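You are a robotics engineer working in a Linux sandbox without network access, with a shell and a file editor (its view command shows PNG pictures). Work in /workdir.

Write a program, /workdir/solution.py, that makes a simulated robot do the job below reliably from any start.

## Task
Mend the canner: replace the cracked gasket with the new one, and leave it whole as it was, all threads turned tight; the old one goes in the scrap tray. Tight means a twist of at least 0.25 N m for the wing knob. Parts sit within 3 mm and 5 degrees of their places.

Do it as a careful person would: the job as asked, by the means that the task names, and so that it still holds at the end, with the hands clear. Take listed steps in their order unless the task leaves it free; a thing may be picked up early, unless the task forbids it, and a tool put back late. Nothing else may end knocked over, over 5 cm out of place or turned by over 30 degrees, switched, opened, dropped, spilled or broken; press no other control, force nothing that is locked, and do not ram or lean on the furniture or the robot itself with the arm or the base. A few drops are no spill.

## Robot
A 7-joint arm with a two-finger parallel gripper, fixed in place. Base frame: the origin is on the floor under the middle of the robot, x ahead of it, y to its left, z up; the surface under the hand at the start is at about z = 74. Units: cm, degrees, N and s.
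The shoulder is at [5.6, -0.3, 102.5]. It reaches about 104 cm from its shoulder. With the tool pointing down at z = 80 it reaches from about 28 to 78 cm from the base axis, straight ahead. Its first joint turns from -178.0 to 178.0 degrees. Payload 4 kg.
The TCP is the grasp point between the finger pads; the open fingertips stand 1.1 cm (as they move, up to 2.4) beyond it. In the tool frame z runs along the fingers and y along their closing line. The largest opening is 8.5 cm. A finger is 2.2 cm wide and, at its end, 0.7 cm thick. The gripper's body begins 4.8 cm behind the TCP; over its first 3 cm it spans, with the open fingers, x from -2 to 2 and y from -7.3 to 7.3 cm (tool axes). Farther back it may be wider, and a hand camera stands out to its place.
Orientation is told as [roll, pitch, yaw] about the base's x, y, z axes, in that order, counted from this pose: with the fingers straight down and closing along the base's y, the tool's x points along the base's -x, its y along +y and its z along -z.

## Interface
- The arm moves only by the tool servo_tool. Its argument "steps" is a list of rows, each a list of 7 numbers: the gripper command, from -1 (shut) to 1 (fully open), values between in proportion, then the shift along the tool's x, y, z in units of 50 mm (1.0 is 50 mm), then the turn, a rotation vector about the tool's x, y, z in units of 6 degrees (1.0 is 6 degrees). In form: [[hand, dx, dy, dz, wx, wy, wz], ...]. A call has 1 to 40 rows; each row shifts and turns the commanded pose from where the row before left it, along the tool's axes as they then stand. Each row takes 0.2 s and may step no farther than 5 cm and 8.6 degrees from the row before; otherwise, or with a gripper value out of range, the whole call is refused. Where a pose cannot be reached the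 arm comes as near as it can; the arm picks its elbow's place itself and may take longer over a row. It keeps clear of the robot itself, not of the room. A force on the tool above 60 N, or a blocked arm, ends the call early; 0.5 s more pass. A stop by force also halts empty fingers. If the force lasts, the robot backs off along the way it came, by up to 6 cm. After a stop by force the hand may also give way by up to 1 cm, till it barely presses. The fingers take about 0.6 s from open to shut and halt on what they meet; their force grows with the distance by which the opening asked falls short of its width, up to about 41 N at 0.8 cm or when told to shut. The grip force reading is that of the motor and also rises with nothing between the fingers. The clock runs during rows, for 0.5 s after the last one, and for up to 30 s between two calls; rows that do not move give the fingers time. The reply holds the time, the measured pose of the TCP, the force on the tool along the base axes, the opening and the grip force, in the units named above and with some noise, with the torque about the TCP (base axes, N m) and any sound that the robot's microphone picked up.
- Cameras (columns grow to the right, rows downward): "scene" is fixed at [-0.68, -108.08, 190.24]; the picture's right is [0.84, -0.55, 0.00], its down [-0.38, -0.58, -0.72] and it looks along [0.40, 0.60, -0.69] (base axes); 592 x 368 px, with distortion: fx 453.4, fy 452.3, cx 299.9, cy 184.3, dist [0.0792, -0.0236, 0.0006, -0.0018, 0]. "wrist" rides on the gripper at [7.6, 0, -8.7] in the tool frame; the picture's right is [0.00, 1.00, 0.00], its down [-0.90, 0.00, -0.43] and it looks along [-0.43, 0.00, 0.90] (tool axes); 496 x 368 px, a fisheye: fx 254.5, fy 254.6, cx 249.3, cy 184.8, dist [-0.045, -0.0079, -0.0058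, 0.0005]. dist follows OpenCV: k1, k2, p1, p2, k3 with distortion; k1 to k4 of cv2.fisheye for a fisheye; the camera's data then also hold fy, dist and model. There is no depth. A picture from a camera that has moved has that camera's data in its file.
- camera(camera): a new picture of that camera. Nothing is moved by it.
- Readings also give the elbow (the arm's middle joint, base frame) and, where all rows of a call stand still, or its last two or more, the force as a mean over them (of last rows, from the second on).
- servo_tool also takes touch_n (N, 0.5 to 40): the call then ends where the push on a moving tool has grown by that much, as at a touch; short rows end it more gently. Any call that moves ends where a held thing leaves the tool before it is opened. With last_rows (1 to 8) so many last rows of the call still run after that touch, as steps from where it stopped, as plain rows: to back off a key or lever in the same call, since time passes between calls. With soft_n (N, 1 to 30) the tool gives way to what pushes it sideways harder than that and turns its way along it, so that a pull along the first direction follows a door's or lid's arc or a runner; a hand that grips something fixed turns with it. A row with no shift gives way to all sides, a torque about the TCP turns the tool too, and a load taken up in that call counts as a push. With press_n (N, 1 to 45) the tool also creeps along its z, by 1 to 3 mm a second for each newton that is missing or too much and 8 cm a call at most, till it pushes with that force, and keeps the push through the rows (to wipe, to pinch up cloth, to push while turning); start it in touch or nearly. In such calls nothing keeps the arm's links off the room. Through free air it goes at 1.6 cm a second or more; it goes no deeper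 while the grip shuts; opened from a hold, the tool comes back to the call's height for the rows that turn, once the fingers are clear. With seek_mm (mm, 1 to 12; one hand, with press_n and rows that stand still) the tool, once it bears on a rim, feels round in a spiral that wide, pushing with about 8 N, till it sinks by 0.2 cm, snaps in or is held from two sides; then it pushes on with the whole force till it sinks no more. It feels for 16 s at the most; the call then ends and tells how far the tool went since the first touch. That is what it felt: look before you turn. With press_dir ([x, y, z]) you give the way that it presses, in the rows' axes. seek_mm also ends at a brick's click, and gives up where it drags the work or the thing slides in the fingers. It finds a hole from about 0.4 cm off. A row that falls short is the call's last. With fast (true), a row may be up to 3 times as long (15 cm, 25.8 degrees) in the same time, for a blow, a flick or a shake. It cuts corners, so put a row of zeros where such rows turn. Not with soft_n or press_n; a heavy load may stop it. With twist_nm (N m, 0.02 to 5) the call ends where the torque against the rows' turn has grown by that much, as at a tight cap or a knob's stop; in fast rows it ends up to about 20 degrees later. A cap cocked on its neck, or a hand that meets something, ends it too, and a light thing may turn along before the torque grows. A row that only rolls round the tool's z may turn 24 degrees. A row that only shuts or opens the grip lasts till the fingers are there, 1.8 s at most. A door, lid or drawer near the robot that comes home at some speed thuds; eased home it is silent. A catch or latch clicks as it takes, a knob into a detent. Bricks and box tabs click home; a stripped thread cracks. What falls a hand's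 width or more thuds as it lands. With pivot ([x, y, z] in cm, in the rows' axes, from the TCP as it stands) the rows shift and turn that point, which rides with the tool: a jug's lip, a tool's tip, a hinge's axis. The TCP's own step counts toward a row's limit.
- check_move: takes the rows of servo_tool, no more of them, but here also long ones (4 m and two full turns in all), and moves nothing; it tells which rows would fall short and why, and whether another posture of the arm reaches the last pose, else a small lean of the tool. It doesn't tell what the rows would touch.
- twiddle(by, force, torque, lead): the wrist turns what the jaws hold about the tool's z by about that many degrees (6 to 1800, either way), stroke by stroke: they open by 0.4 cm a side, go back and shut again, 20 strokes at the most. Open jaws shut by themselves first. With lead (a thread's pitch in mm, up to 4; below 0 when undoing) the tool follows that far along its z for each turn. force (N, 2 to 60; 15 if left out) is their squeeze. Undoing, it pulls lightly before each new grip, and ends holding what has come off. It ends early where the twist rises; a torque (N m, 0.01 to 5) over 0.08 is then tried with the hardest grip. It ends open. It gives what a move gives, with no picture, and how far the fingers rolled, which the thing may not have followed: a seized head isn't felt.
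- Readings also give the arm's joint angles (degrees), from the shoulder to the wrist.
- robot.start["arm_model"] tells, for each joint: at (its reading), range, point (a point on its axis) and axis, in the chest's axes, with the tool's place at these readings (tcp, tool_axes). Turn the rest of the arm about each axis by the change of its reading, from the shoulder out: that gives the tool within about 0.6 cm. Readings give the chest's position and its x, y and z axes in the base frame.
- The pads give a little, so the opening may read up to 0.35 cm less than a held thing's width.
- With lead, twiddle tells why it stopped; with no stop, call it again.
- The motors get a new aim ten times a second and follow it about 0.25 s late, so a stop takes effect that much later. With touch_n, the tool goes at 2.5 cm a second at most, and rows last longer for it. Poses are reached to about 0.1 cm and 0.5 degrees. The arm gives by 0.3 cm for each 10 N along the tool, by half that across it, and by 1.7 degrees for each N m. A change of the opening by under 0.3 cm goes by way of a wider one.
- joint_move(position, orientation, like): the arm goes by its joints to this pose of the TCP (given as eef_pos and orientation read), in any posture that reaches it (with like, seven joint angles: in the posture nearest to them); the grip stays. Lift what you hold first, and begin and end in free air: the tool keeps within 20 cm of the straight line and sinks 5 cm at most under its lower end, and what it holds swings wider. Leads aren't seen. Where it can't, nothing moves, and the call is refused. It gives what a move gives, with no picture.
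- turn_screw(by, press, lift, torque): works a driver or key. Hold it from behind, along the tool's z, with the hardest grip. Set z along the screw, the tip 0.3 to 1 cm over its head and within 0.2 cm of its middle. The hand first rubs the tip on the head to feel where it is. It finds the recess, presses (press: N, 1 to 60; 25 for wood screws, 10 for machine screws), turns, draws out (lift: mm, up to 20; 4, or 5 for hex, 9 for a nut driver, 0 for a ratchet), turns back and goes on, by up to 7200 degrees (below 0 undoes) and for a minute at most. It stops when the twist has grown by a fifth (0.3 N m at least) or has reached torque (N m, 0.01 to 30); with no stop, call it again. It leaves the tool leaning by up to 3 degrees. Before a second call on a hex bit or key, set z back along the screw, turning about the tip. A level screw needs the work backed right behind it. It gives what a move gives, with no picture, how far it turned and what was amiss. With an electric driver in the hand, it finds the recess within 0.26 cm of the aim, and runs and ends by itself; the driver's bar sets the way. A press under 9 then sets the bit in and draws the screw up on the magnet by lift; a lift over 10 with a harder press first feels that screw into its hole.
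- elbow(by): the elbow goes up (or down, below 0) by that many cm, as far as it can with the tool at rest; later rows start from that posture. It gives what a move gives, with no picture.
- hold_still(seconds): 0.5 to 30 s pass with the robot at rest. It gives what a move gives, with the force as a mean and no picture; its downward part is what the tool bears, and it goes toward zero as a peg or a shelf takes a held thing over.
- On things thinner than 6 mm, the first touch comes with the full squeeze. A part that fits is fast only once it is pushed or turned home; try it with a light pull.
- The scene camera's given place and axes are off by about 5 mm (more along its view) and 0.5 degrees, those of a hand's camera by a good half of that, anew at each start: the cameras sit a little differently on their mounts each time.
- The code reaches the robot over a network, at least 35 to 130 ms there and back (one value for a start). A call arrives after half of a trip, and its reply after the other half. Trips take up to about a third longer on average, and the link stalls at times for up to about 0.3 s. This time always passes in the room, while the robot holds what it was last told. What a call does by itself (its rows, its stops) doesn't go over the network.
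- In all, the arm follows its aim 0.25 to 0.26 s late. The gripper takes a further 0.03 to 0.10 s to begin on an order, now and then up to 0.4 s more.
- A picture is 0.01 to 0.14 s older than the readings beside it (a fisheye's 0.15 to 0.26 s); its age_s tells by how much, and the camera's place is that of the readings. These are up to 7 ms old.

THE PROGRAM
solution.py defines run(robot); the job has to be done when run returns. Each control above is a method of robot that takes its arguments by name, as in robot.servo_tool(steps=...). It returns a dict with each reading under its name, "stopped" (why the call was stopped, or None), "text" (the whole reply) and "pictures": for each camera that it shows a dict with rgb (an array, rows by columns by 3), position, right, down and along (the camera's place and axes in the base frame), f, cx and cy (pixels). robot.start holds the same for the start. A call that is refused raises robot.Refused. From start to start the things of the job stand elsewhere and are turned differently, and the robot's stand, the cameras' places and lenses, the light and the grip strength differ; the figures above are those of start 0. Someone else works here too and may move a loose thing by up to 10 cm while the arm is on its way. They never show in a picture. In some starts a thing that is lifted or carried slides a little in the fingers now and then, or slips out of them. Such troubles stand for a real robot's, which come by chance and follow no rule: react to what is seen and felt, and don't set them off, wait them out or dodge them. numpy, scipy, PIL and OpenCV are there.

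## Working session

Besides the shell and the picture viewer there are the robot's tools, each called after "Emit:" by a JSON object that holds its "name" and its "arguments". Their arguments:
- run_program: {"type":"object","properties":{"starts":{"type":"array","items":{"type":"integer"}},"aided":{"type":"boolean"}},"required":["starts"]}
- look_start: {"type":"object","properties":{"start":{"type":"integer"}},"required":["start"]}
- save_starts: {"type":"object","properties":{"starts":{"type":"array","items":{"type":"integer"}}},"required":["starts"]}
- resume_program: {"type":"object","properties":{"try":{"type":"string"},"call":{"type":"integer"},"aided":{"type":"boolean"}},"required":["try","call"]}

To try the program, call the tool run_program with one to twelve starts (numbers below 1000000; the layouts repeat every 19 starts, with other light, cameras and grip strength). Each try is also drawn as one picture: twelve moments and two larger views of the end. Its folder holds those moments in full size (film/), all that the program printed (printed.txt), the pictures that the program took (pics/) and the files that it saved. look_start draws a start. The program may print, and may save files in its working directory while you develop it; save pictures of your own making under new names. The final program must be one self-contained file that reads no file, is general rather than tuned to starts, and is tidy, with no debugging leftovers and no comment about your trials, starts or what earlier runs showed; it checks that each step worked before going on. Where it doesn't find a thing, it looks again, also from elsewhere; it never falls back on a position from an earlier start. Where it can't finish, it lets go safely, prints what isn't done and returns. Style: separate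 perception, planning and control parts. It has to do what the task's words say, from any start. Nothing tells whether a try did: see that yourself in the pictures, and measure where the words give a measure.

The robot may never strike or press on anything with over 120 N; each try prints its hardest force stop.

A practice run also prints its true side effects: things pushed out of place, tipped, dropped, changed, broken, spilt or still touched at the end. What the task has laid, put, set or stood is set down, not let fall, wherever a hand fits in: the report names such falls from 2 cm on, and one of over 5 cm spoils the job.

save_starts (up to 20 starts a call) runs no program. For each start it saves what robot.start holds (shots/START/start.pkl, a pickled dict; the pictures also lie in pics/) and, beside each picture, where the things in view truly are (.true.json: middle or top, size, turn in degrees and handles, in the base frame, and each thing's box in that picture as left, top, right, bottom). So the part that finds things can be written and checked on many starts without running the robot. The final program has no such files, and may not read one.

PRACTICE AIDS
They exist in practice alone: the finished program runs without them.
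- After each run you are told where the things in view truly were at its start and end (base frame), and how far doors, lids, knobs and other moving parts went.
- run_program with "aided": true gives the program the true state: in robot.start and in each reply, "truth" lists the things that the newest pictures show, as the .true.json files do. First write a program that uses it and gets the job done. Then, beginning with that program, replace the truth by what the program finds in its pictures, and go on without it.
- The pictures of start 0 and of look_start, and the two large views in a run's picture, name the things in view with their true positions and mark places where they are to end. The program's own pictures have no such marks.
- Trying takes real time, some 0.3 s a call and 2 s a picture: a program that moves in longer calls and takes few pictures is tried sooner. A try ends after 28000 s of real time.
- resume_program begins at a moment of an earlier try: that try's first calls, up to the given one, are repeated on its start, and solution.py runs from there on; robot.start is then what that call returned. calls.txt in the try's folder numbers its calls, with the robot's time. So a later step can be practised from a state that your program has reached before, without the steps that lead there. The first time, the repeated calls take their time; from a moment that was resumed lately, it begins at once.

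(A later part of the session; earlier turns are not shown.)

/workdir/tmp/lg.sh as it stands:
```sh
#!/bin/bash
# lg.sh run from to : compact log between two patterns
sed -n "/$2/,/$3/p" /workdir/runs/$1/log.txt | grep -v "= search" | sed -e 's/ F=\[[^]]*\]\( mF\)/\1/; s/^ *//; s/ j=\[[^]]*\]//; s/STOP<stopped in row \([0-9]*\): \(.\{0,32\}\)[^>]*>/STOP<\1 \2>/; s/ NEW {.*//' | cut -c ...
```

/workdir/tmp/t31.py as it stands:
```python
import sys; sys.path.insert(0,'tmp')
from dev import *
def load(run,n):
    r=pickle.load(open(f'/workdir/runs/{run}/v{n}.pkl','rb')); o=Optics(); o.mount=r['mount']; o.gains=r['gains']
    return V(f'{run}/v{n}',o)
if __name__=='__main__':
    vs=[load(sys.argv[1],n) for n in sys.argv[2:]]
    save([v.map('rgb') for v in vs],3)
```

View /workdir/runs/019_start0/film.png

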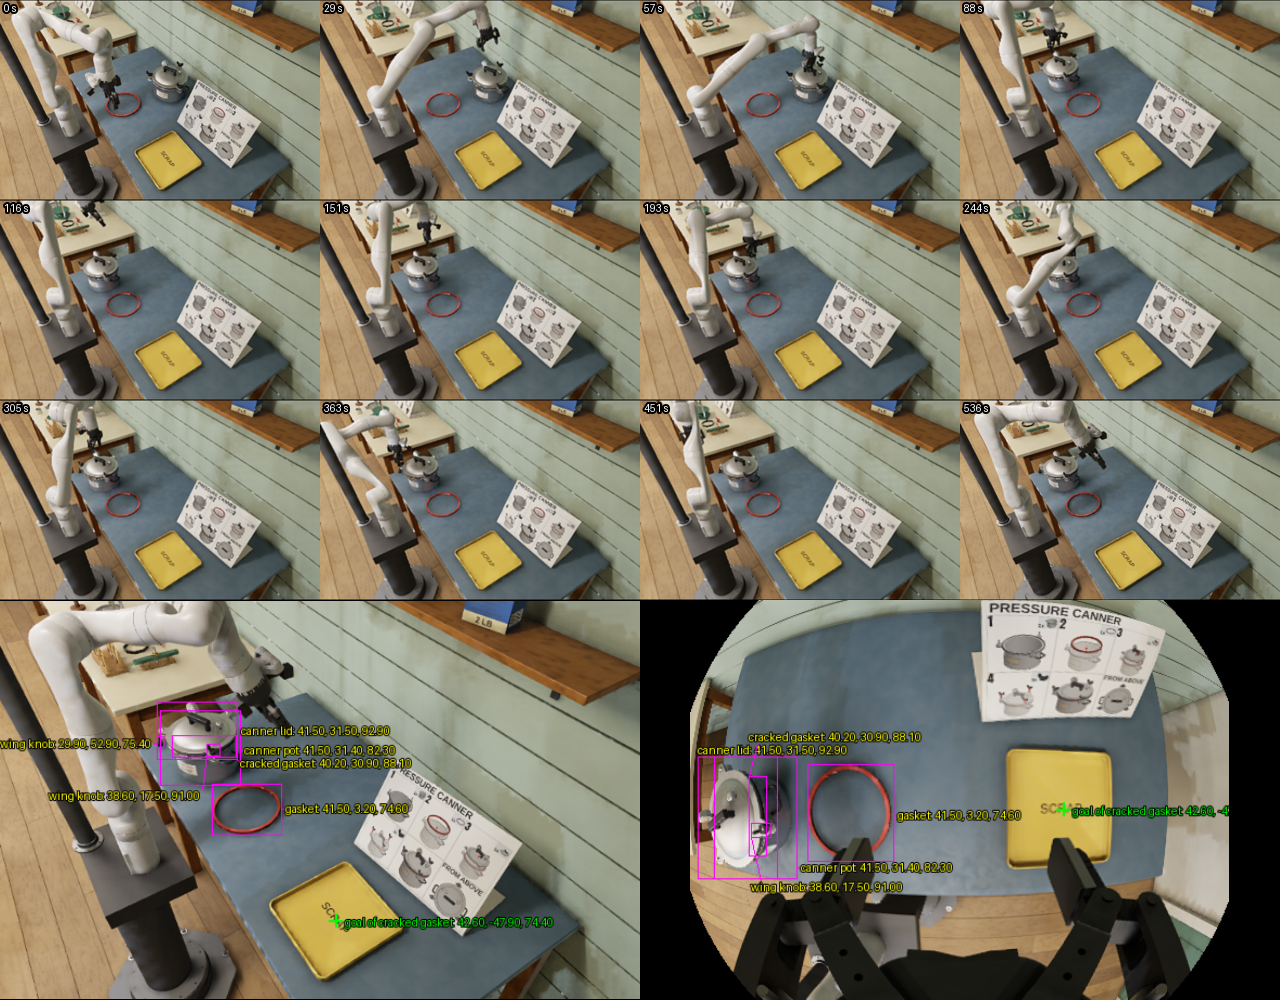

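```bash
cd /workdir && tmp/lg.sh 019_start4 'STEP put the old' 'STEP screw' | sed 's/ T=\[[^]]*\]//; s/knob([^)]*) *//g' | grep -v "^#[0-9]* v"
```

```text
STEP put the old gasket in the scrap tray at call 256 t=636.7
> scrap_old_gasket
> locate tray
#257 el0 by=20 t=639.6 p=[57.65,11.06,102.8] o=[0.3,0.0,-78.2] F=[0.0,-0.2,1.0] w=8.48 g=0.1 SHORT<row 1>
#258 se40 t=648.2 p=[41.7,-39.07,101.02] o=[-0.2,0.0,132.8] F=[-0.6,-0.8,-0.7] w=8.48 g=0.0 
#259 se2 t=649.3 p=[41.7,-39.07,101.07] o=[-0.2,0.1,132.7] mF=[-0.07,0.09,0.14] w=8.48 g=0.0 
TRUE pot(57.9,10.9,74.0,-32) gask(39.9,34.8,74.0,95) lid(39.0,-8.9,74.0,-2) old(58.0,10.9,87.5,-32) tray(41.4,-38.8,74.0,-86) leaf(72.1,-43.2,74.0,-83)
= fit_outline [v44] Outline [41.67,-39.21,74.,6.,0.,0.] [1 1 0 4 0 0] -> Fit([41.53,-38.95,74.,3.75,0.,0.] sup=0.95) 
< locate [41.53,-38.95,74.,3.75,0.,0.]
> locate old gasket
#261 se20 t=654.1 p=[57.47,10.77,102.8] o=[0.1,0.2,-168.2] mF=[0.51,0.5,-0.23] w=8.48 g=0.0 
TRUE pot(57.9,10.9,74.0,-32) gask(39.9,34.8,74.0,95) lid(39.0,-8.9,74.0,-2) old(58.0,10.9,87.5,-32)
= fit_outline [v45] Outline [57.87,10.82,87.5,-31.52,0.,0.] [1 1 0 4 0 0] -> Fit([57.94,10.91,87.5,-31.57,0.,0.] sup=0.84) 
< locate [57.94,10.91,87.5,-31.57,0.,0.]
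> move_gasket old gasket [41.53,-38.95,74.4,3.75,0.,0.]
= plan_gasket_move old gasket [41.53,-38.95,74.4,3.75,0.,0.] -> [[54.25,21.06,90.2,200.,0.,0.] [41.53,-38.95,74.4,-91.57,0.,0.]] 
> take old gasket [54.25,21.06,90.2,200.,0.,0.]
> close_in [54.25,21.06,90.2,200.,0.,0.] 3.00
#263 se12 t=657.4 p=[54.13,21.37,94.82] o=[0.1,0.2,-159.9] mF=[-0.14,0.4,-0.51] w=2.95 g=0.1 
#264 se9 touch_n=6 t=660.0 p=[54.23,21.2,90.23] o=[0.1,0.2,-159.9] F=[1.1,0.5,-0.4] w=2.95 g=0.0 
#265 se1 t=660.8 p=[54.24,21.07,90.24] o=[0.1,0.2,-159.9] F=[-0.3,-0.2,-0.1] w=2.95 g=0.1 
< close_in True
#266 se1 t=663.0 p=[54.25,21.06,90.32] o=[0.0,0.2,-159.9] mF=[-0.06,0.78,0.59] w=0.92 g=44.1 
< take True
> lift 1.50
#267 se4 t=664.5 p=[54.21,21.09,91.71] o=[-0.1,0.2,-159.9] F=[-0.6,-0.3,-1.0] w=0.92 g=43.9 
> put [41.53,-38.95,74.4,-91.57,0.,0.]
> bring [41.53,-38.95,75.4,-91.57,0.,0.]
#268 se34 t=672.0 p=[48.52,-30.68,79.37] o=[-0.1,0.5,140.0] mF=[0.18,0.13,-0.9] w=0.88 g=43.9 
> look_at_load
TRUE pot(57.9,10.9,74.0,-32) gask(39.9,34.8,74.0,95) lid(39.0,-8.9,74.0,-2) old(41.6,-38.9,76.5,-92,T1) tray(41.4,-38.8,74.0,-86) leaf(72.1,-43.2,74.0,-83)
= fit_outline [v46] Outline [41.58,-38.94,76.53,-91.67,-0.12,-0.29] [0.50 0.50 0.20 0 2 2] -> Fit([41.34,-39.13,76.79,-91.67,-3.47,5.59] sup=0.57) 
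< look_at_load 0.40
#270 se5 t=673.8 p=[48.42,-30.64,79.31] o=[-6.4,2.6,139.9] mF=[-0.11,-0.13,-0.92] w=0.9 g=43.6 
#271 se1 t=674.6 p=[48.45,-30.61,79.23] o=[-6.1,2.6,140.0] F=[-0.9,0.7,-0.8] w=0.87 g=43.7 
#272 se1 t=675.4 p=[48.44,-30.62,79.24] o=[-6.1,2.6,140.0] F=[0.6,0.1,0.8] w=0.91 g=43.9 
#273 se1 t=676.2 p=[48.36,-30.72,79.12] o=[-6.1,2.6,139.9] F=[0.8,0.8,0.1] w=0.91 g=43.6 
> set_down 74.40
#274 se9 touch_n=3.0 t=678.7 p=[48.35,-30.65,77.45] o=[-5.9,2.2,140.1] F=[0.5,0.0,1.5] w=0.91 g=43.6 
< set_down -0.63
> let_go 2.40
#275 se6 t=680.7 p=[48.4,-30.65,81.89] o=[-6.4,2.7,140.1] F=[-0.1,0.3,0.1] w=2.45 g=0.0 
> locate tray
#276 se15 t=684.4 p=[41.43,-38.89,101.03] o=[-0.3,0.2,132.7] mF=[-0.2,0.06,0.07] w=8.5 g=0.1 
TRUE pot(57.9,10.9,74.0,-32) gask(39.9,34.8,74.0,95) lid(39.0,-8.9,74.0,-2) old(41.6,-38.7,74.4,-92) tray(41.3,-38.8,74.0,-86) leaf(72.1,-43.2,74.0,-83)
= fit_outline [v47] Outline [41.53,-38.95,74.,6.,0.,0.] [1 1 0 4 0 0] -> Fit([41.5,-38.95,74.,3.75,0.,0.] sup=0.96) 
< locate [41.5,-38.95,74.,3.75,0.,0.]
> locate old gasket
#278 se5 t=686.2 p=[41.35,-38.82,101.04] o=[-0.3,0.2,132.7] mF=[0.22,-0.2,0.32] w=8.5 g=0.1 
TRUE pot(57.9,10.9,74.0,-32) gask(39.9,34.8,74.0,95) lid(39.0,-8.9,74.0,-2) old(41.6,-38.7,74.4,-92) tray(41.3,-38.8,74.0,-86) leaf(72.1,-43.2,74.0,-83)
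= fit_outline [v48] Outline [41.48,-38.55,74.,0.,0.,0.] [1 1 0 0 0 0] -> Fit([41.5,-38.76,74.,0.,0.,0.] sup=0.53) 
< locate [41.5,-38.76,74.,0.,0.,0.]
STEP lay the new gasket on the pot at call 279 t=686.2
> fit_new_gasket
> locate pot [-90 90]
#280 se20 t=691.0 p=[57.95,10.87,102.97] o=[-0.3,0.2,101.7] mF=[0.32,0.8,-0.01] w=8.5 g=0.1 
TRUE pot(57.9,10.9,74.0,-32) gask(39.9,34.8,74.0,95) lid(39.0,-8.9,74.0,-2) old(41.6,-38.7,74.4,-92)
#282 se12 t=694.8 p=[57.77,10.92,102.92] o=[0.2,0.1,-78.2] mF=[0.0,-0.36,0.35] w=8.5 g=0.1 
TRUE pot(57.9,10.9,74.0,-32) gask(39.9,34.8,74.0,95) lid(39.0,-8.9,74.0,-2) old(41.6,-38.7,74.4,-92)
= fit_outline [v49 v50] Outline [58.27,10.82,87.5,-31.52,0.,0.] [1 1 0 4 0 0] -> Fit([57.88,10.83,87.5,-31.63,0.,0.] sup=0.83) 
< locate [57.88,10.83,87.5,-31.63,0.,0.]
> locate new gasket
#284 el0 by=20 t=698.1 p=[57.78,10.94,102.92] o=[0.3,0.1,-78.3] F=[-1.0,-0.2,-0.2] w=8.5 g=0.1 SHORT<row 1> 
#285 se15 t=701.8 p=[39.54,34.74,100.97] o=[0.3,0.1,-134.4] mF=[0.31,-0.1,-0.19] w=8.5 g=0.1 
TRUE pot(57.9,10.9,74.0,-32) gask(39.9,34.8,74.0,95) lid(39.0,-8.9,74.0,-2) old(41.6,-38.7,74.4,-92)
= fit_outline [v51] Outline [39.7,34.68,74.,0.,0.,0.] [1 1 0 0 0 0] -> Fit([39.78,34.69,74.,0.,0.,0.] sup=0.93) 
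< locate [39.78,34.69,74.,0.,0.,0.]
> move_gasket new gasket [57.88,10.83,87.5,-31.63,0.,0.]
= plan_gasket_move new gasket [57.88,10.83,87.5,-31.63,0.,0.] -> [[30.43,40.09,76.7,240.,0.,0.] [57.88,10.83,87.5,-30.,0.,0.]] 
> take new gasket [30.43,40.09,76.7,240.,0.,0.]
> close_in [30.43,40.09,76.7,240.,0.,0.] 3.00
#287 se15 t=705.6 p=[30.33,40.32,81.05] o=[0.4,0.2,-120.0] mF=[-0.01,-0.04,-0.06] w=2.96 g=0.0 
#288 se9 touch_n=6 t=708.2 p=[30.45,40.23,76.62] o=[0.4,0.2,-120.0] F=[0.0,0.7,0.4] w=2.96 g=0.1 
#289 se1 t=709.0 p=[30.39,40.14,76.71] o=[0.4,0.2,-120.0] F=[0.0,0.0,-1.0] w=2.96 g=0.0 
< close_in True
#290 se1 t=710.2 p=[30.4,40.16,76.72] o=[0.3,0.2,-120.1] mF=[0.25,-0.25,0.31] w=0.99 g=43.4 
< take True
> lift 3.60
#291 se6 t=712.1 p=[30.34,40.18,80.33] o=[0.2,0.2,-120.0] F=[1.1,-0.6,-0.5] w=0.99 g=44.2 
= plan_escape new gasket [39.73,34.73,77.59,0.1,0.05,0.09] -> [0.,0.,0.,0.,0.,0.] 
#292 se1 t=712.9 p=[30.34,40.17,80.3] o=[0.2,0.2,-120.0] mF=[0.19,-0.15,-0.99] w=0.99 g=44.3 
> put [57.88,10.83,87.5,-30.,0.,0.]
> bring [57.88,10.83,88.5,-30.,0.,0.]
#293 se27 t=719.0 p=[52.51,20.26,92.19] o=[0.7,0.6,-150.0] mF=[0.01,-0.16,-1.06] w=0.99 g=43.6 
> look_at_load
TRUE pot(57.9,10.9,74.0,-32) gask(58.2,11.1,89.4,66) lid(39.0,-8.9,74.0,-2) old(41.6,-38.7,74.4,-92)
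= fit_outline [v52] Outline [57.95,10.84,89.55,-29.9,-0.15,-0.55] [0.50 0.50 0.20 0 2 2] -> Fit([58.07,11.09,89.75,-29.9,0.25,-0.01] sup=0.77) 
< look_at_load 0.36
#295 se6 t=721.0 p=[52.27,20.12,91.01] o=[1.0,0.8,-150.0] mF=[0.06,0.12,-1.15] w=0.99 g=44.0 
#296 se1 t=721.8 p=[52.36,20.06,90.94] o=[1.0,0.8,-150.0] F=[0.4,-0.4,-0.8] w=0.99 g=44.0 
> set_down 87.50
#297 se9 touch_n=3.0 t=723.4 p=[52.33,20.11,90.35] o=[1.0,0.8,-150.0] F=[-0.3,0.8,0.8] w=0.99 g=43.9 STOP<5 the force on the tool changed by>
TRUE pot(57.9,10.9,74.0,-32) gask(58.0,10.9,87.5,66,T1) lid(39.0,-8.9,74.0,-2) old(41.6,-38.7,74.4,-92)
< set_down 0.47
> let_go 2.40
#298 se6 t=725.4 p=[52.23,20.06,94.93] o=[1.0,0.8,-150.0] F=[0.3,0.1,0.1] w=2.4 g=0.1 
> locate pot [-90 90]
#299 se25 t=731.1 p=[57.83,10.83,102.82] o=[-0.2,-0.2,-78.3] mF=[-0.2,-0.17,0.14] w=8.49 g=0.0 
TRUE pot(57.9,10.9,74.0,-32) gask(58.0,10.9,87.5,66) lid(39.0,-8.9,74.0,-2) old(41.6,-38.7,74.4,-92)
#301 se12 t=735.0 p=[57.88,10.75,102.81] o=[0.0,0.1,101.7] mF=[-0.21,-0.15,0.25] w=8.49 g=0.0 
TRUE pot(57.9,10.9,74.0,-32) gask(58.0,10.9,87.5,66) lid(39.0,-8.9,74.0,-2) old(41.6,-38.7,74.4,-92)
= fit_outline [v53 v54] Outline [57.88,10.83,87.5,-31.63,0.,0.] [1 1 0 4 0 0] -> Fit([57.87,10.86,87.5,-31.61,0.,0.] sup=0.84) 
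< locate [57.87,10.86,87.5,-31.61,0.,0.]
= fit_outline [v53 v54] Outline [58.07,11.06,87.5,0.,0.,0.] [1 1 0 0 0 0] -> Fit([57.97,10.83,87.5,0.,0.,0.] sup=0.81) 
STEP put the lid back on at call 302 t=735.0
> fit_lid
> locate pot [-90 90]
#303 se5 t=736.9 p=[57.88,10.75,102.82] o=[0.0,0.1,101.7] mF=[-0.17,0.29,0.01] w=8.49 g=0.1 
TRUE pot(57.9,10.9,74.0,-32) gask(58.0,10.9,87.5,66) lid(39.0,-8.9,74.0,-2) old(41.6,-38.7,74.4,-92)
#305 se12 t=740.4 p=[57.88,10.85,102.73] o=[0.1,-0.2,-78.5] mF=[-0.24,-0.06,-0.09] w=8.49 g=0.2 
TRUE pot(57.9,10.9,74.0,-32) gask(58.0,10.9,87.5,66) lid(39.0,-8.9,74.0,-2) old(41.6,-38.7,74.4,-92)
= fit_outline [v55 v56] Outline [57.87,10.86,87.5,-31.61,0.,0.] [1 1 0 4 0 0] -> Fit([57.88,10.82,87.5,-31.59,0.,0.] sup=0.84) 
< locate [57.88,10.82,87.5,-31.59,0.,0.]
> locate lid
#307 el0 by=20 t=743.6 p=[57.88,10.95,102.82] o=[0.0,0.0,-78.4] F=[0.3,0.2,1.0] w=8.49 g=0.0 SHORT<row 1> 
#308 se34 t=751.0 p=[38.97,-8.97,101.08] o=[0.2,0.0,164.9] mF=[0.32,-0.16,0.18] w=8.49 g=0.0 
TRUE pot(57.9,10.9,74.0,-32) gask(58.0,10.9,87.5,66) lid(39.0,-8.9,74.0,-2) old(41.6,-38.7,74.4,-92) tray(41.3,-38.8,74.0,-86)
= fit_outline [v57] Outline [39.44,-9.04,74.,-1.64,0.,0.] [1 1 0 4 0 0] -> Fit([39.01,-9.02,74.,-1.61,0.,0.] sup=0.98) 
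< locate [39.01,-9.02,74.,-1.61,0.,0.]
> take lid [39.01,-9.02,81.05,178.39,0.,0.]
> close_in [39.01,-9.02,81.05,178.39,0.,0.] 5.00
#310 se13 t=754.9 p=[39.0,-8.86,85.67] o=[0.2,0.0,177.9] mF=[-0.19,-0.32,-0.26] w=5.01 g=0.1 
#311 se9 touch_n=6 t=757.5 p=[38.88,-9.08,81.13] o=[0.2,-0.1,177.9] F=[-0.8,1.3,-0.3] w=5.01 g=0.2 
#312 se1 t=758.3 p=[39.01,-9.14,81.16] o=[0.2,0.0,178.4] F=[0.5,-0.5,-0.3] w=5.01 g=0.2 
#313 se1 t=759.2 p=[38.95,-8.95,81.02] o=[0.2,-0.1,178.4] F=[0.1,-0.6,-0.1] w=5.01 g=0.0 
< close_in True
#314 se1 t=760.4 p=[38.97,-8.93,81.04] o=[0.1,-0.1,178.4] mF=[0.18,0.44,0.16] w=2.21 g=43.7 
< take True
> lift 2.00
#315 se5 t=762.0 p=[39.08,-8.98,83.06] o=[0.2,-0.1,178.4] F=[0.6,-0.4,-7.8] w=2.21 g=44.1 
> lower_lid [57.88,10.82,88.7,-31.59,0.,0.]
> bring [57.88,10.82,91.1,-31.59,0.,0.]
#316 se28 t=768.3 p=[57.86,10.79,99.17] o=[0.1,0.0,148.3] mF=[-0.14,-0.22,-7.05] w=2.21 g=43.6 
> look_at_load
TRUE pot(57.9,10.9,74.0,-32) gask(58.0,10.9,87.5,66) lid(58.0,10.7,92.1,-32) old(41.6,-38.7,74.4,-92)
= fit_outline [v58] Outline [57.86,10.68,92.13,-31.71,-0.05,-0.09] [0.50 0.50 0.20 1 1 1] -> Fit([57.92,10.63,92.1,-31.55,-0.2,0.07] sup=0.99) 
< look_at_load 0.09
#318 se5 t=770.1 p=[57.85,10.85,98.2] o=[0.2,0.0,147.9] mF=[0.34,0.11,-6.8] w=2.21 g=43.9 
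#319 se1 t=771.0 p=[57.77,10.91,98.15] o=[0.2,0.0,148.3] F=[-0.4,0.5,-6.9] w=2.21 g=43.9 
#320 se1 t=771.8 p=[57.82,11.02,98.24] o=[0.2,0.0,148.4] F=[0.5,-0.1,-6.1] w=2.21 g=44.2 
#321 se1 t=772.6 p=[57.83,11.01,98.24] o=[0.2,0.0,148.3] F=[0.3,-0.2,-6.6] w=2.21 g=43.3 
> set_down 88.70
#322 se16 touch_n=5.0 t=776.1 p=[57.88,10.96,95.78] o=[0.1,0.0,148.3] F=[0.0,0.1,-5.9] w=2.21 g=44.3 STOP<14 the force on the tool changed by>
TRUE pot(57.9,10.9,74.0,-32) gask(58.0,10.9,87.5,66) lid(58.0,10.9,88.7,-32) old(41.6,-38.7,74.4,-92)
< set_down 0.01
< lower_lid True
> let_go 5.00
#323 se6 t=778.3 p=[57.83,10.92,100.22] o=[0.1,0.0,148.3] F=[0.0,0.4,-0.6] w=5.04 g=0.0 
STEP screw the knobs back on at call 323 t=778.3
```

```bash
cd /workdir && tmp/lg.sh 019_start4 'STEP screw' '> stud 1' | sed 's/ T=\[[^,]*,[^,]*,/ Tz[/; s/\(gask\|old\|pot\|lid\|tray\|leaf\)([^)]*) *//g; s/ F=\[[^,]*,[^,]*,/ Fz[/' | grep -v "^#[0-9]* v" | tail -n +12;  tmp/lg.sh 019_start4 'STEP tighten' 'STEP slide' | sed 's/ T=\[[^,]*,[^,]*,/ Tz[/; s/\(gask\|old\|pot\|lid\|tray\|leaf\)([^)]*) *//g; s/ F=\[[^,]*,[^,]*,/ Fz[/' | grep -v "^#[0-9]* v" | grep -E "TRUE|twist|fit_knob|tighten|let_go|STOP"
```

```text
< locate_canner [57.91,10.77,87.5,-31.46,0.,0.]
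< stud .
> fetch_knob first knob
> locate first knob
#328 se24 t=791.7 p=[59.96,34.93,100.88] o=[-0.1,-0.1,-147.2] mF=[0.02,-0.08,-0.09] Tz[0.02] w=8.51 g=0.1 
TRUE knob(60.0,35.0,74.0,68) knob(32.0,17.0,74.0,67) knob(58.4,-12.9,74.0,-22) 
= fit_knob [v61] -> [[59.95,34.86,74.,68.75,0.,0.] 0.66] 
< locate [59.95,34.86,74.,68.75,0.,0.]
= plan_knob_grip first knob [59.95,34.86,74.,68.75,0.,0.] -> [59.95,34.86,76.75,248.75,0.,0.] 
#330 se16 t=796.1 p=[60.1,34.85,81.43] o=[-0.1,0.0,-111.3] mF=[0.43,0.14,-0.51] Tz[-0.01] w=4.84 g=0.0 
TRUE knob(60.0,35.0,74.0,68) knob(32.0,17.0,74.0,67) knob(58.4,-12.9,74.0,-22) 
= fit_knob [v62] -> [[60.45,35.46,74.,60.,0.,0.] 0.52] 
= plan_knob_grip first knob [60.45,35.46,74.,60.,0.,0.] -> [60.45,35.46,76.75,240.,0.,0.] 
> take first knob [60.45,35.46,76.75,240.,0.,0.]
> close_in [60.45,35.46,76.75,240.,0.,0.] 4.80
#332 se5 t=798.3 p=[60.44,35.4,81.31] o=[-0.2,0.0,-119.9] mF=[0.25,-0.22,0.15] Tz[-0.02] w=4.84 g=0.1 
#333 se9 touch_n=6 t=800.9 p=[60.54,35.44,76.83] o=[-0.2,0.0,-119.9] Fz[-0.6] Tz[-0.01] w=4.84 g=0.1 
#334 se1 t=801.8 p=[60.43,35.48,76.71] o=[-0.2,0.0,-120.3] Fz[-0.2] Tz[-0.02] w=4.84 g=0.0 
#335 se1 t=802.7 p=[60.44,35.5,76.74] o=[-0.1,0.0,-119.9] Fz[0.4] Tz[-0.01] w=4.84 g=0.0 
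< close_in True
#336 se1 t=803.7 p=[60.42,35.48,76.82] o=[-0.2,0.0,-119.9] mF=[0.08,0.18,0.27] Tz[-0.01] w=2.37 g=43.9 
< take True
> lift 3.50
#337 se6 t=805.5 p=[60.42,35.63,80.27] o=[-0.2,0.0,-119.9] Fz[0.2] Tz[0.0] w=2.37 g=43.6 
< fetch_knob True
> start_thread feel=False
> bring [64.9,22.2,91.1,120.49,0.,0.]
#338 se27 t=811.6 p=[64.78,22.18,94.95] o=[-0.2,0.2,-59.7] mF=[0.19,0.2,-0.01] Tz[0.01] w=2.37 g=43.6 
> look_at_load
TRUE knob(65.1,21.6,92.1,129) knob(32.0,17.0,74.0,67) knob(58.4,-12.9,74.0,-22) 
= fit_knob [v63] -> [[65.13,21.66,92.13,123.3,0.17,0.1] 0.63] 
< look_at_load 0.64
#340 se5 t=813.5 p=[64.47,22.8,93.95] o=[-0.2,0.2,-59.7] mF=[-0.22,-0.22,-0.34] Tz[0.03] w=2.37 g=43.6 
#341 se1 t=814.3 p=[64.51,22.64,93.93] o=[-0.2,0.2,-59.2] Fz[1.0] Tz[0.01] w=2.37 g=43.4 
#342 se1 t=815.1 p=[64.54,22.77,93.89] o=[-0.2,0.2,-59.2] Fz[0.0] Tz[-0.02] w=2.37 g=44.2 
> set_down 90.60
#343 se6 touch_n=2.0 t=816.7 p=[64.62,22.82,93.37] o=[-0.5,0.0,-59.0] Fz[-0.9] Tz[0.04] w=2.24 g=43.7 STOP<4 the force on the tool changed by>
TRUE knob(64.9,22.3,90.5,145) knob(32.0,17.0,74.0,67) knob(58.4,-12.9,74.0,-22) 
< set_down -0.05
#344 se25 press_n=4 t=822.5 p=[65.01,21.69,93.28] o=[-0.7,-0.1,100.8] Fz[4.2] Tz[0.04] w=2.24 g=43.6 
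> _is_on_thread
#345 se3 t=823.8 p=[65.01,21.69,93.28] o=[-0.7,-0.1,100.7] mF=[-0.94,2.63,1.23] Tz[0.03] w=2.24 g=43.1 
#346 se3 t=825.0 p=[65.01,21.69,93.28] o=[-0.7,-0.1,100.7] mF=[-0.49,2.64,0.41] Tz[-0.01] w=2.24 g=43.9 
#347 se3 t=826.2 p=[65.01,21.69,93.28] o=[-0.6,-0.2,100.7] mF=[-1.52,2.99,-2.45] Tz[0.0] w=2.24 g=43.4 
< _is_on_thread True
< start_thread True
> run_down
#348 se11 t=831.2 p=[64.99,22.13,92.97] o=[0.1,0.2,-79.4] Fz[0.3] Tz[-0.01] w=6.41 g=0.0 
#349 se9 twist_nm=0.15 t=834.8 p=[64.95,22.43,92.89] o=[-0.2,-0.2,110.3] Fz[-0.1] Tz[0.02] w=2.23 g=43.4 
#350 se10 t=838.6 p=[64.96,22.17,92.87] o=[0.2,0.2,-69.8] Fz[0.0] Tz[0.03] w=6.4 g=0.1 
#351 se9 twist_nm=0.15 t=842.3 p=[64.97,22.3,92.81] o=[-0.2,-0.2,110.5] Fz[0.0] Tz[0.02] w=2.24 g=43.9 
#352 se10 t=846.2 p=[64.91,22.14,92.72] o=[0.2,0.0,-69.7] Fz[-0.2] Tz[0.0] w=6.36 g=0.1 
#353 se9 twist_nm=0.15 t=849.8 p=[64.91,22.39,92.72] o=[-0.1,-0.4,110.2] Fz[0.0] Tz[0.03] w=2.26 g=43.8 
#354 se10 t=853.6 p=[64.91,22.2,92.73] o=[0.3,0.0,-69.9] Fz[0.1] Tz[0.0] w=6.38 g=0.0 
#355 se9 twist_nm=0.15 t=857.3 p=[64.93,22.34,92.68] o=[-0.3,-0.4,110.1] Fz[-0.2] Tz[0.01] w=2.22 g=44.0 
#356 se10 t=861.5 p=[64.96,22.16,92.57] o=[0.1,0.1,-69.7] Fz[-0.8] Tz[0.02] w=6.35 g=0.0 
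#357 se9 twist_nm=0.15 t=865.1 p=[64.97,22.37,92.51] o=[-0.2,-0.3,110.1] Fz[0.5] Tz[0.03] w=2.21 g=43.7 
#358 se10 t=869.0 p=[65.04,22.19,92.49] o=[0.2,0.1,-70.0] Fz[0.0] Tz[0.03] w=6.36 g=0.1 
#359 se9 twist_nm=0.15 t=872.7 p=[64.99,22.29,92.48] o=[-0.2,0.0,110.2] Fz[-0.8] Tz[0.01] w=2.21 g=43.7 
#360 se10 t=876.3 p=[65.02,22.15,92.44] o=[0.2,0.1,-69.9] Fz[-0.8] Tz[-0.02] w=6.36 g=0.0 
#361 se9 twist_nm=0.15 t=879.9 p=[65.0,22.33,92.3] o=[-0.3,-0.3,110.4] Fz[-0.2] Tz[0.01] w=2.22 g=44.0 
#362 se10 t=883.7 p=[65.01,22.15,92.49] o=[0.3,0.1,-69.5] Fz[0.1] Tz[0.02] w=6.37 g=0.1 
#363 se9 twist_nm=0.15 t=887.3 p=[65.01,22.28,92.4] o=[-0.3,-0.1,110.4] Fz[-0.4] Tz[-0.05] w=2.24 g=44.2 
#364 se10 t=891.1 p=[65.02,22.21,92.41] o=[0.2,0.1,-69.7] Fz[0.0] Tz[-0.01] w=6.42 g=0.1 
#365 se9 twist_nm=0.15 t=894.7 p=[65.02,22.28,92.25] o=[-0.4,-0.1,110.3] Fz[0.6] Tz[-0.02] w=2.21 g=43.9 
#366 se10 t=898.5 p=[65.06,22.23,92.23] o=[0.3,-0.1,-69.7] Fz[0.1] Tz[-0.01] w=6.36 g=0.0 
#367 se9 twist_nm=0.15 t=902.1 p=[65.03,22.27,92.22] o=[-0.3,-0.2,110.4] Fz[-0.1] Tz[-0.05] w=2.23 g=43.7 
#368 se10 t=905.9 p=[64.92,22.23,92.17] o=[0.3,0.1,-69.6] Fz[-0.8] Tz[-0.01] w=6.41 g=0.0 
#369 se9 twist_nm=0.15 t=909.5 p=[65.0,22.28,92.12] o=[-0.3,-0.1,110.4] Fz[-1.2] Tz[-0.02] w=2.22 g=43.9 
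#370 se10 t=913.5 p=[65.05,22.1,92.16] o=[0.3,-0.1,-69.5] Fz[-0.3] Tz[0.0] w=6.44 g=0.1 
#371 se9 twist_nm=0.15 t=915.8 p=[64.95,22.17,92.1] o=[0.0,0.2,-117.8] Fz[0.2] Tz[-0.17] w=2.19 g=43.5 STOP<4 the torque grew by the amount as> 
TRUE knob(65.0,22.3,89.6,85) knob(32.0,17.0,74.0,67) knob(58.4,-12.9,74.0,-22) 
> let_go 6.40
#372 se6 t=918.0 p=[64.91,22.2,96.51] o=[0.0,0.2,-117.4] Fz[-0.2] Tz[0.02] w=6.47 g=0.1 
> stud 1
STEP tighten the knobs at call 465 t=1188.1
> tighten_knobs
TRUE knob(64.8,22.1,89.6,86) knob(44.4,11.2,89.6,84) knob(64.1,-1.1,89.6,51) 
TRUE knob(64.8,22.1,89.6,86) knob(44.4,11.2,89.6,84) knob(64.1,-1.1,89.6,51) 
> tighten
TRUE knob(64.8,22.1,89.6,86) knob(44.4,11.2,89.6,84) knob(64.1,-1.1,89.6,51) 
= fit_knob [v76] -> [[64.85,22.05,89.6,85.6,0.,0.] 0.72] 
#477 se20 twist_nm=0.4 t=1218.5 p=[64.89,21.96,92.35] o=[-0.2,0.2,-118.0] Fz[-0.2] Tz[-0.26] w=2.18 g=43.5 STOP<8 the torque grew by the amount as> 
TRUE knob(65.0,22.1,89.6,85) knob(44.4,11.3,89.6,83) knob(64.1,-1.1,89.6,51) 
> let_go 6.40
> tighten
TRUE knob(65.0,22.1,89.6,85) knob(44.4,11.3,89.6,83) knob(64.1,-1.1,89.6,51) 
= fit_knob [v77] -> [[44.39,11.19,89.6,82.5,0.,0.] 0.72] 
#485 se20 twist_nm=0.4 t=1245.5 p=[44.27,11.14,92.36] o=[-0.4,-0.2,-136.8] Fz[0.1] Tz[0.0] w=2.19 g=44.1 STOP<11 the torque grew by the amount as>
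TRUE knob(65.0,22.1,89.6,85) knob(44.4,11.3,89.6,66) knob(64.0,-1.1,89.6,51) 
> let_go 6.40
> tighten
TRUE knob(65.0,22.1,89.6,85) knob(64.0,-1.1,89.6,51) 
= fit_knob [v78] -> [[64.07,-1.37,89.6,50.,0.,0.] 0.60] 
#494 se20 twist_nm=0.4 t=1267.8 p=[64.07,-1.1,92.35] o=[-0.3,-0.1,-171.7] Fz[1.3] Tz[-0.15] w=2.2 g=43.6 STOP<12 the torque grew by the amount as>
TRUE knob(65.0,22.1,89.6,85) knob(64.1,-1.1,89.6,31) 
> let_go 6.40
```

```bash
cd /workdir && python3 tmp/t31.py 019_start4 46 52 62 63 48 58; for s in 1 2; do tmp/lg.sh 019_start$s 'STEP take' 'END' | grep -E "fit_knob|look_at_load |set_down -?[0-9.]{4,5}$|0.50 0.50 0.20|^!|heard|STEP|< (take|start_thread|lower_lid|fetch_knob|slide_canner) False" | grep -v "^> set_down" | cut -c1-170; done
```

```text
STEP take the knobs off at call 41 t=95.0
= fit_knob [v21] -> [[67.21,-15.53,89.6,95.,0.,0.] 0.77] 
= fit_knob [v22] -> [[69.85,-5.12,76.01,199.,0.07,-0.07] 0.76] 
< look_at_load 0.15
< set_down 0.04
= fit_knob [v23] -> [[69.77,-5.4,74.,11.25,0.,0.] 0.51] 
= fit_knob [v26] -> [[46.02,-5.86,89.6,95.,0.,0.] 0.79] 
= fit_knob [v27] -> [[35.96,-30.87,76.01,44.8,0.07,0.07] 0.83] 
< look_at_load 0.06
< set_down -0.02
= fit_knob [v28] -> [[35.94,-31.11,74.,43.75,0.,0.] 0.59] 
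= fit_knob [v31] -> [[48.28,-28.96,89.6,95.,0.,0.] 0.74] 
= fit_knob [v32] -> [[31.84,-22.9,76.03,137.,-0.14,0.14] 0.75] 
< look_at_load 0.09
< set_down 0.03
= fit_knob [v33] -> [[32.08,-23.11,74.,137.5,0.,0.] 0.61] 
STEP set the lid aside at call 231 t=584.4
= fit_knob [v35] -> [[70.02,-4.98,74.,24.4,0.,0.] 0.61] 
= fit_knob [v34] -> [[36.59,-31.19,74.,28.75,0.,0.] 0.42] 
= fit_knob [v34] -> [[36.59,-31.19,74.,28.75,0.,0.] 0.42] 
= fit_knob [v34] -> [[36.55,-31.2,74.,30.65,0.,0.] 0.42] 
= fit_knob [v36] -> [[15.4,-64.6,74.,92.5,0.,0.] 0.35] 
= fit_knob [v37] -> [[15.9,-52.55,74.,91.25,0.,0.] 0.35] 
= fit_knob [v34] -> [[95.98,-33.58,74.,28.1,0.,0.] 0.28] 
= fit_knob [v34] -> [[32.16,-23.16,74.,133.75,0.,0.] 0.51] 
= fit_knob [v41] -> [[36.07,-31.09,74.,42.5,0.,0.] 0.55] 
= fit_outline [v44] Outline [66.03,13.02,76.,-84.43,-0.01,0.1] [0.50 0.50 0.20 1 1 1] -> Fit([66.01,13.11,76.03,-84.5,-0.04,0.09] sup=1.00) 
< look_at_load 0.09
< set_down 0.01
STEP put the old gasket in the scrap tray at call 270 t=660.1
= fit_outline [v50] Outline [41.16,-54.4,76.38,-104.55,-0.19,-0.12] [0.50 0.50 0.20 0 2 2] -> Fit([41.17,-54.67,76.16,-104.55,-1.88,-0.62] sup=0.34) 
< look_at_load 0.34
< set_down -0.47
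STEP lay the new gasket on the pot at call 289 t=698.2
= fit_outline [v56] Outline [53.6,-16.86,89.62,-29.6,0.53,0.11] [0.50 0.50 0.20 0 2 2] -> Fit([53.58,-16.85,89.65,-29.6,0.33,0.2] sup=0.78) 
< look_at_load 0.04
< set_down 0.07
STEP put the lid back on at call 314 t=745.3
= fit_outline [v62] Outline [53.76,-16.73,92.04,-84.34,0.59,0.16] [0.50 0.50 0.20 1 1 1] -> Fit([53.68,-16.75,92.05,-84.4,0.55,0.03] sup=0.96) 
< look_at_load 0.08
< set_down 0.06
STEP screw the knobs back on at call 333 t=787.5
> fit_knobs
= fit_knob [v65] -> [[69.95,-4.98,74.,23.7,0.,0.] 0.56] 
= fit_knob [v66] -> [[70.48,-5.13,74.,12.5,0.,0.] 0.51] 
= fit_knob [v67] -> [[67.14,-15.96,92.11,97.12,-0.,-0.] 0.81] 
< look_at_load 0.39
< set_down -0.07
= fit_knob [v70] -> [[35.92,-31.14,74.,45.,0.,0.] 0.60] 
= fit_knob [v71] -> [[35.87,-31.04,74.,43.75,0.,0.] 0.77] 
= fit_knob [v72] -> [[46.03,-6.1,92.15,272.7,0.2,0.11] 0.84] 
< look_at_load 0.13
< set_down -0.08
= fit_knob [v75] -> [[32.11,-23.11,74.,138.1,0.,0.] 0.64] 
= fit_knob [v76] -> [[31.93,-23.11,74.,135.6,0.,0.] 0.77] 
= fit_knob [v77] -> [[48.46,-28.81,92.02,245.9,0.13,0.05] 0.82] 
< look_at_load 0.08
< set_down -0.07
STEP tighten the knobs at call 479 t=1211.5
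= fit_knob [v80] -> [[67.1,-15.4,89.6,30.,0.,0.] 0.75] 
= fit_knob [v81] -> [[46.02,-5.89,89.6,62.5,0.,0.] 0.72] 
= fit_knob [v82] -> [[48.26,-28.99,89.6,25.65,0.,0.] 0.67] 
STEP slide the canner back to its place at call 510 t=1295.3
STEP take the knobs off at call 42 t=94.5
= fit_knob [v21] -> [[61.57,29.75,89.6,85.,0.,0.] 0.79] 
= fit_knob [v22] -> [[32.11,51.04,76.09,290.7,0.07,-0.07] 0.73] 
< look_at_load 0.06
< set_down 0.13
= fit_knob [v23] -> [[32.05,50.81,74.,112.5,0.,0.] 0.67] 
= fit_knob [v26] -> [[42.55,43.,89.6,85.,0.,0.] 0.77] 
= fit_knob [v27] -> [[30.26,40.75,76.06,297.22,-0.,-0.] 0.73] 
< look_at_load 0.30
< set_down 0.01
= fit_knob [v28] -> [[30.03,40.94,74.,112.5,0.,0.] 0.67] 
= fit_knob [v31] -> [[40.6,19.86,89.6,85.,0.,0.] 0.76] 
= fit_knob [v32] -> [[51.7,-11.05,76.09,159.9,-0.1,0.] 0.59] 
< look_at_load 0.09
< set_down -0.05
= fit_knob [v33] -> [[52.02,-11.08,74.,157.5,0.,0.] 0.68] 
STEP set the lid aside at call 225 t=587.6
= fit_knob [v35] -> [[31.92,51.26,74.,110.,0.,0.] 0.38] 
= fit_knob [v35] -> [[31.92,51.26,74.,110.,0.,0.] 0.38] 
= fit_knob [v34] -> [[96.95,-26.52,74.,60.,0.,0.] 0.28] 
= fit_knob [v34] -> [[96.55,-23.3,74.,125.65,0.,0.] 0.32] 
= fit_knob [v34] -> [[97.03,-26.4,74.,58.1,0.,0.] 0.41] 
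= fit_knob [v34] -> [[97.9,-31.45,74.,147.5,0.,0.] 0.30] 
= fit_knob [v37] -> [[30.01,41.17,74.,115.,0.,0.] 0.60] 
= fit_knob [v35] -> [[52.02,-11.08,74.,158.75,0.,0.] 0.59] 
= fit_knob [v38] -> [[32.,50.99,74.,115.,0.,0.] 0.60] 
= fit_outline [v44] Outline [66.9,8.04,75.93,-94.72,-0.09,0.11] [0.50 0.50 0.20 1 1 1] -> Fit([66.93,8.03,75.99,-94.69,-0.27,0.44] sup=1.00) 
< look_at_load 0.07
< set_down 0.08
STEP put the old gasket in the scrap tray at call 266 t=675.2
= fit_outline [v50] Outline [39.53,-43.29,76.07,-165.35,-0.11,-0.34] [0.50 0.50 0.20 0 2 2] -> Fit([39.57,-43.17,75.64,-165.35,3.88,0.2] sup=0.35) 
< look_at_load 0.45
< set_down -0.43
STEP lay the new gasket on the pot at call 290 t=732.7
= fit_outline [v56] Outline [48.05,30.78,89.17,20.,-0.21,-0.29] [0.50 0.50 0.20 0 2 2] -> Fit([47.88,30.6,89.06,20.,0.49,-0.52] sup=0.98) 
< look_at_load 0.27
< set_down -0.13
STEP put the lid back on at call 313 t=783.8
< take False
= fit_outline [v66] Outline [48.06,30.98,92.03,-94.44,-0.28,0.32] [0.50 0.50 0.20 1 1 1] -> Fit([48.04,30.3,91.99,-94.57,-5.56,1.64] sup=0.89) 
< look_at_load 0.67
< set_down 0.04
STEP screw the knobs back on at call 349 t=863.1
> fit_knobs
= fit_knob [v69] -> [[32.05,50.86,74.,113.75,0.,0.] 0.66] 
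= fit_knob [v70] -> [[32.05,50.86,74.,112.5,0.,0.] 0.80] 
= fit_knob [v71] -> [[61.35,29.75,92.17,128.9,-0.3,-0.11] 0.83] 
< look_at_load 0.02
< set_down 0.10
= fit_knob [v74] -> [[30.01,41.02,74.,113.75,0.,0.] 0.69] 
= fit_knob [v75] -> [[30.01,40.99,74.,112.5,0.,0.] 0.80] 
= fit_knob [v76] -> [[42.13,42.97,92.17,149.88,0.1,0.17] 0.84] 
< look_at_load 0.13
< set_down -0.06
= fit_knob [v79] -> [[52.07,-11.13,74.,158.15,0.,0.] 0.63] 
= fit_knob [v80] -> [[52.57,-11.23,74.,161.25,0.,0.] 0.53] 
= fit_knob [v81] -> [[40.98,19.06,92.08,306.48,-0.15,-0.13] 0.76] 
< look_at_load 0.75
< set_down -0.08
STEP tighten the knobs at call 495 t=1288.6
= fit_knob [v84] -> [[61.32,29.39,89.6,68.15,0.,0.] 0.76] 
= fit_knob [v85] -> [[42.39,42.78,89.6,116.25,0.,0.] 0.76] 
= fit_knob [v86] -> [[40.24,19.67,89.6,93.15,0.,0.] 0.78] 
STEP slide the canner back to its place at call 524 t=1358.6
! let_go: FellShort a pose is out of the arm's reach
! withdraw: FellShort a pose is out of the arm's reach
```

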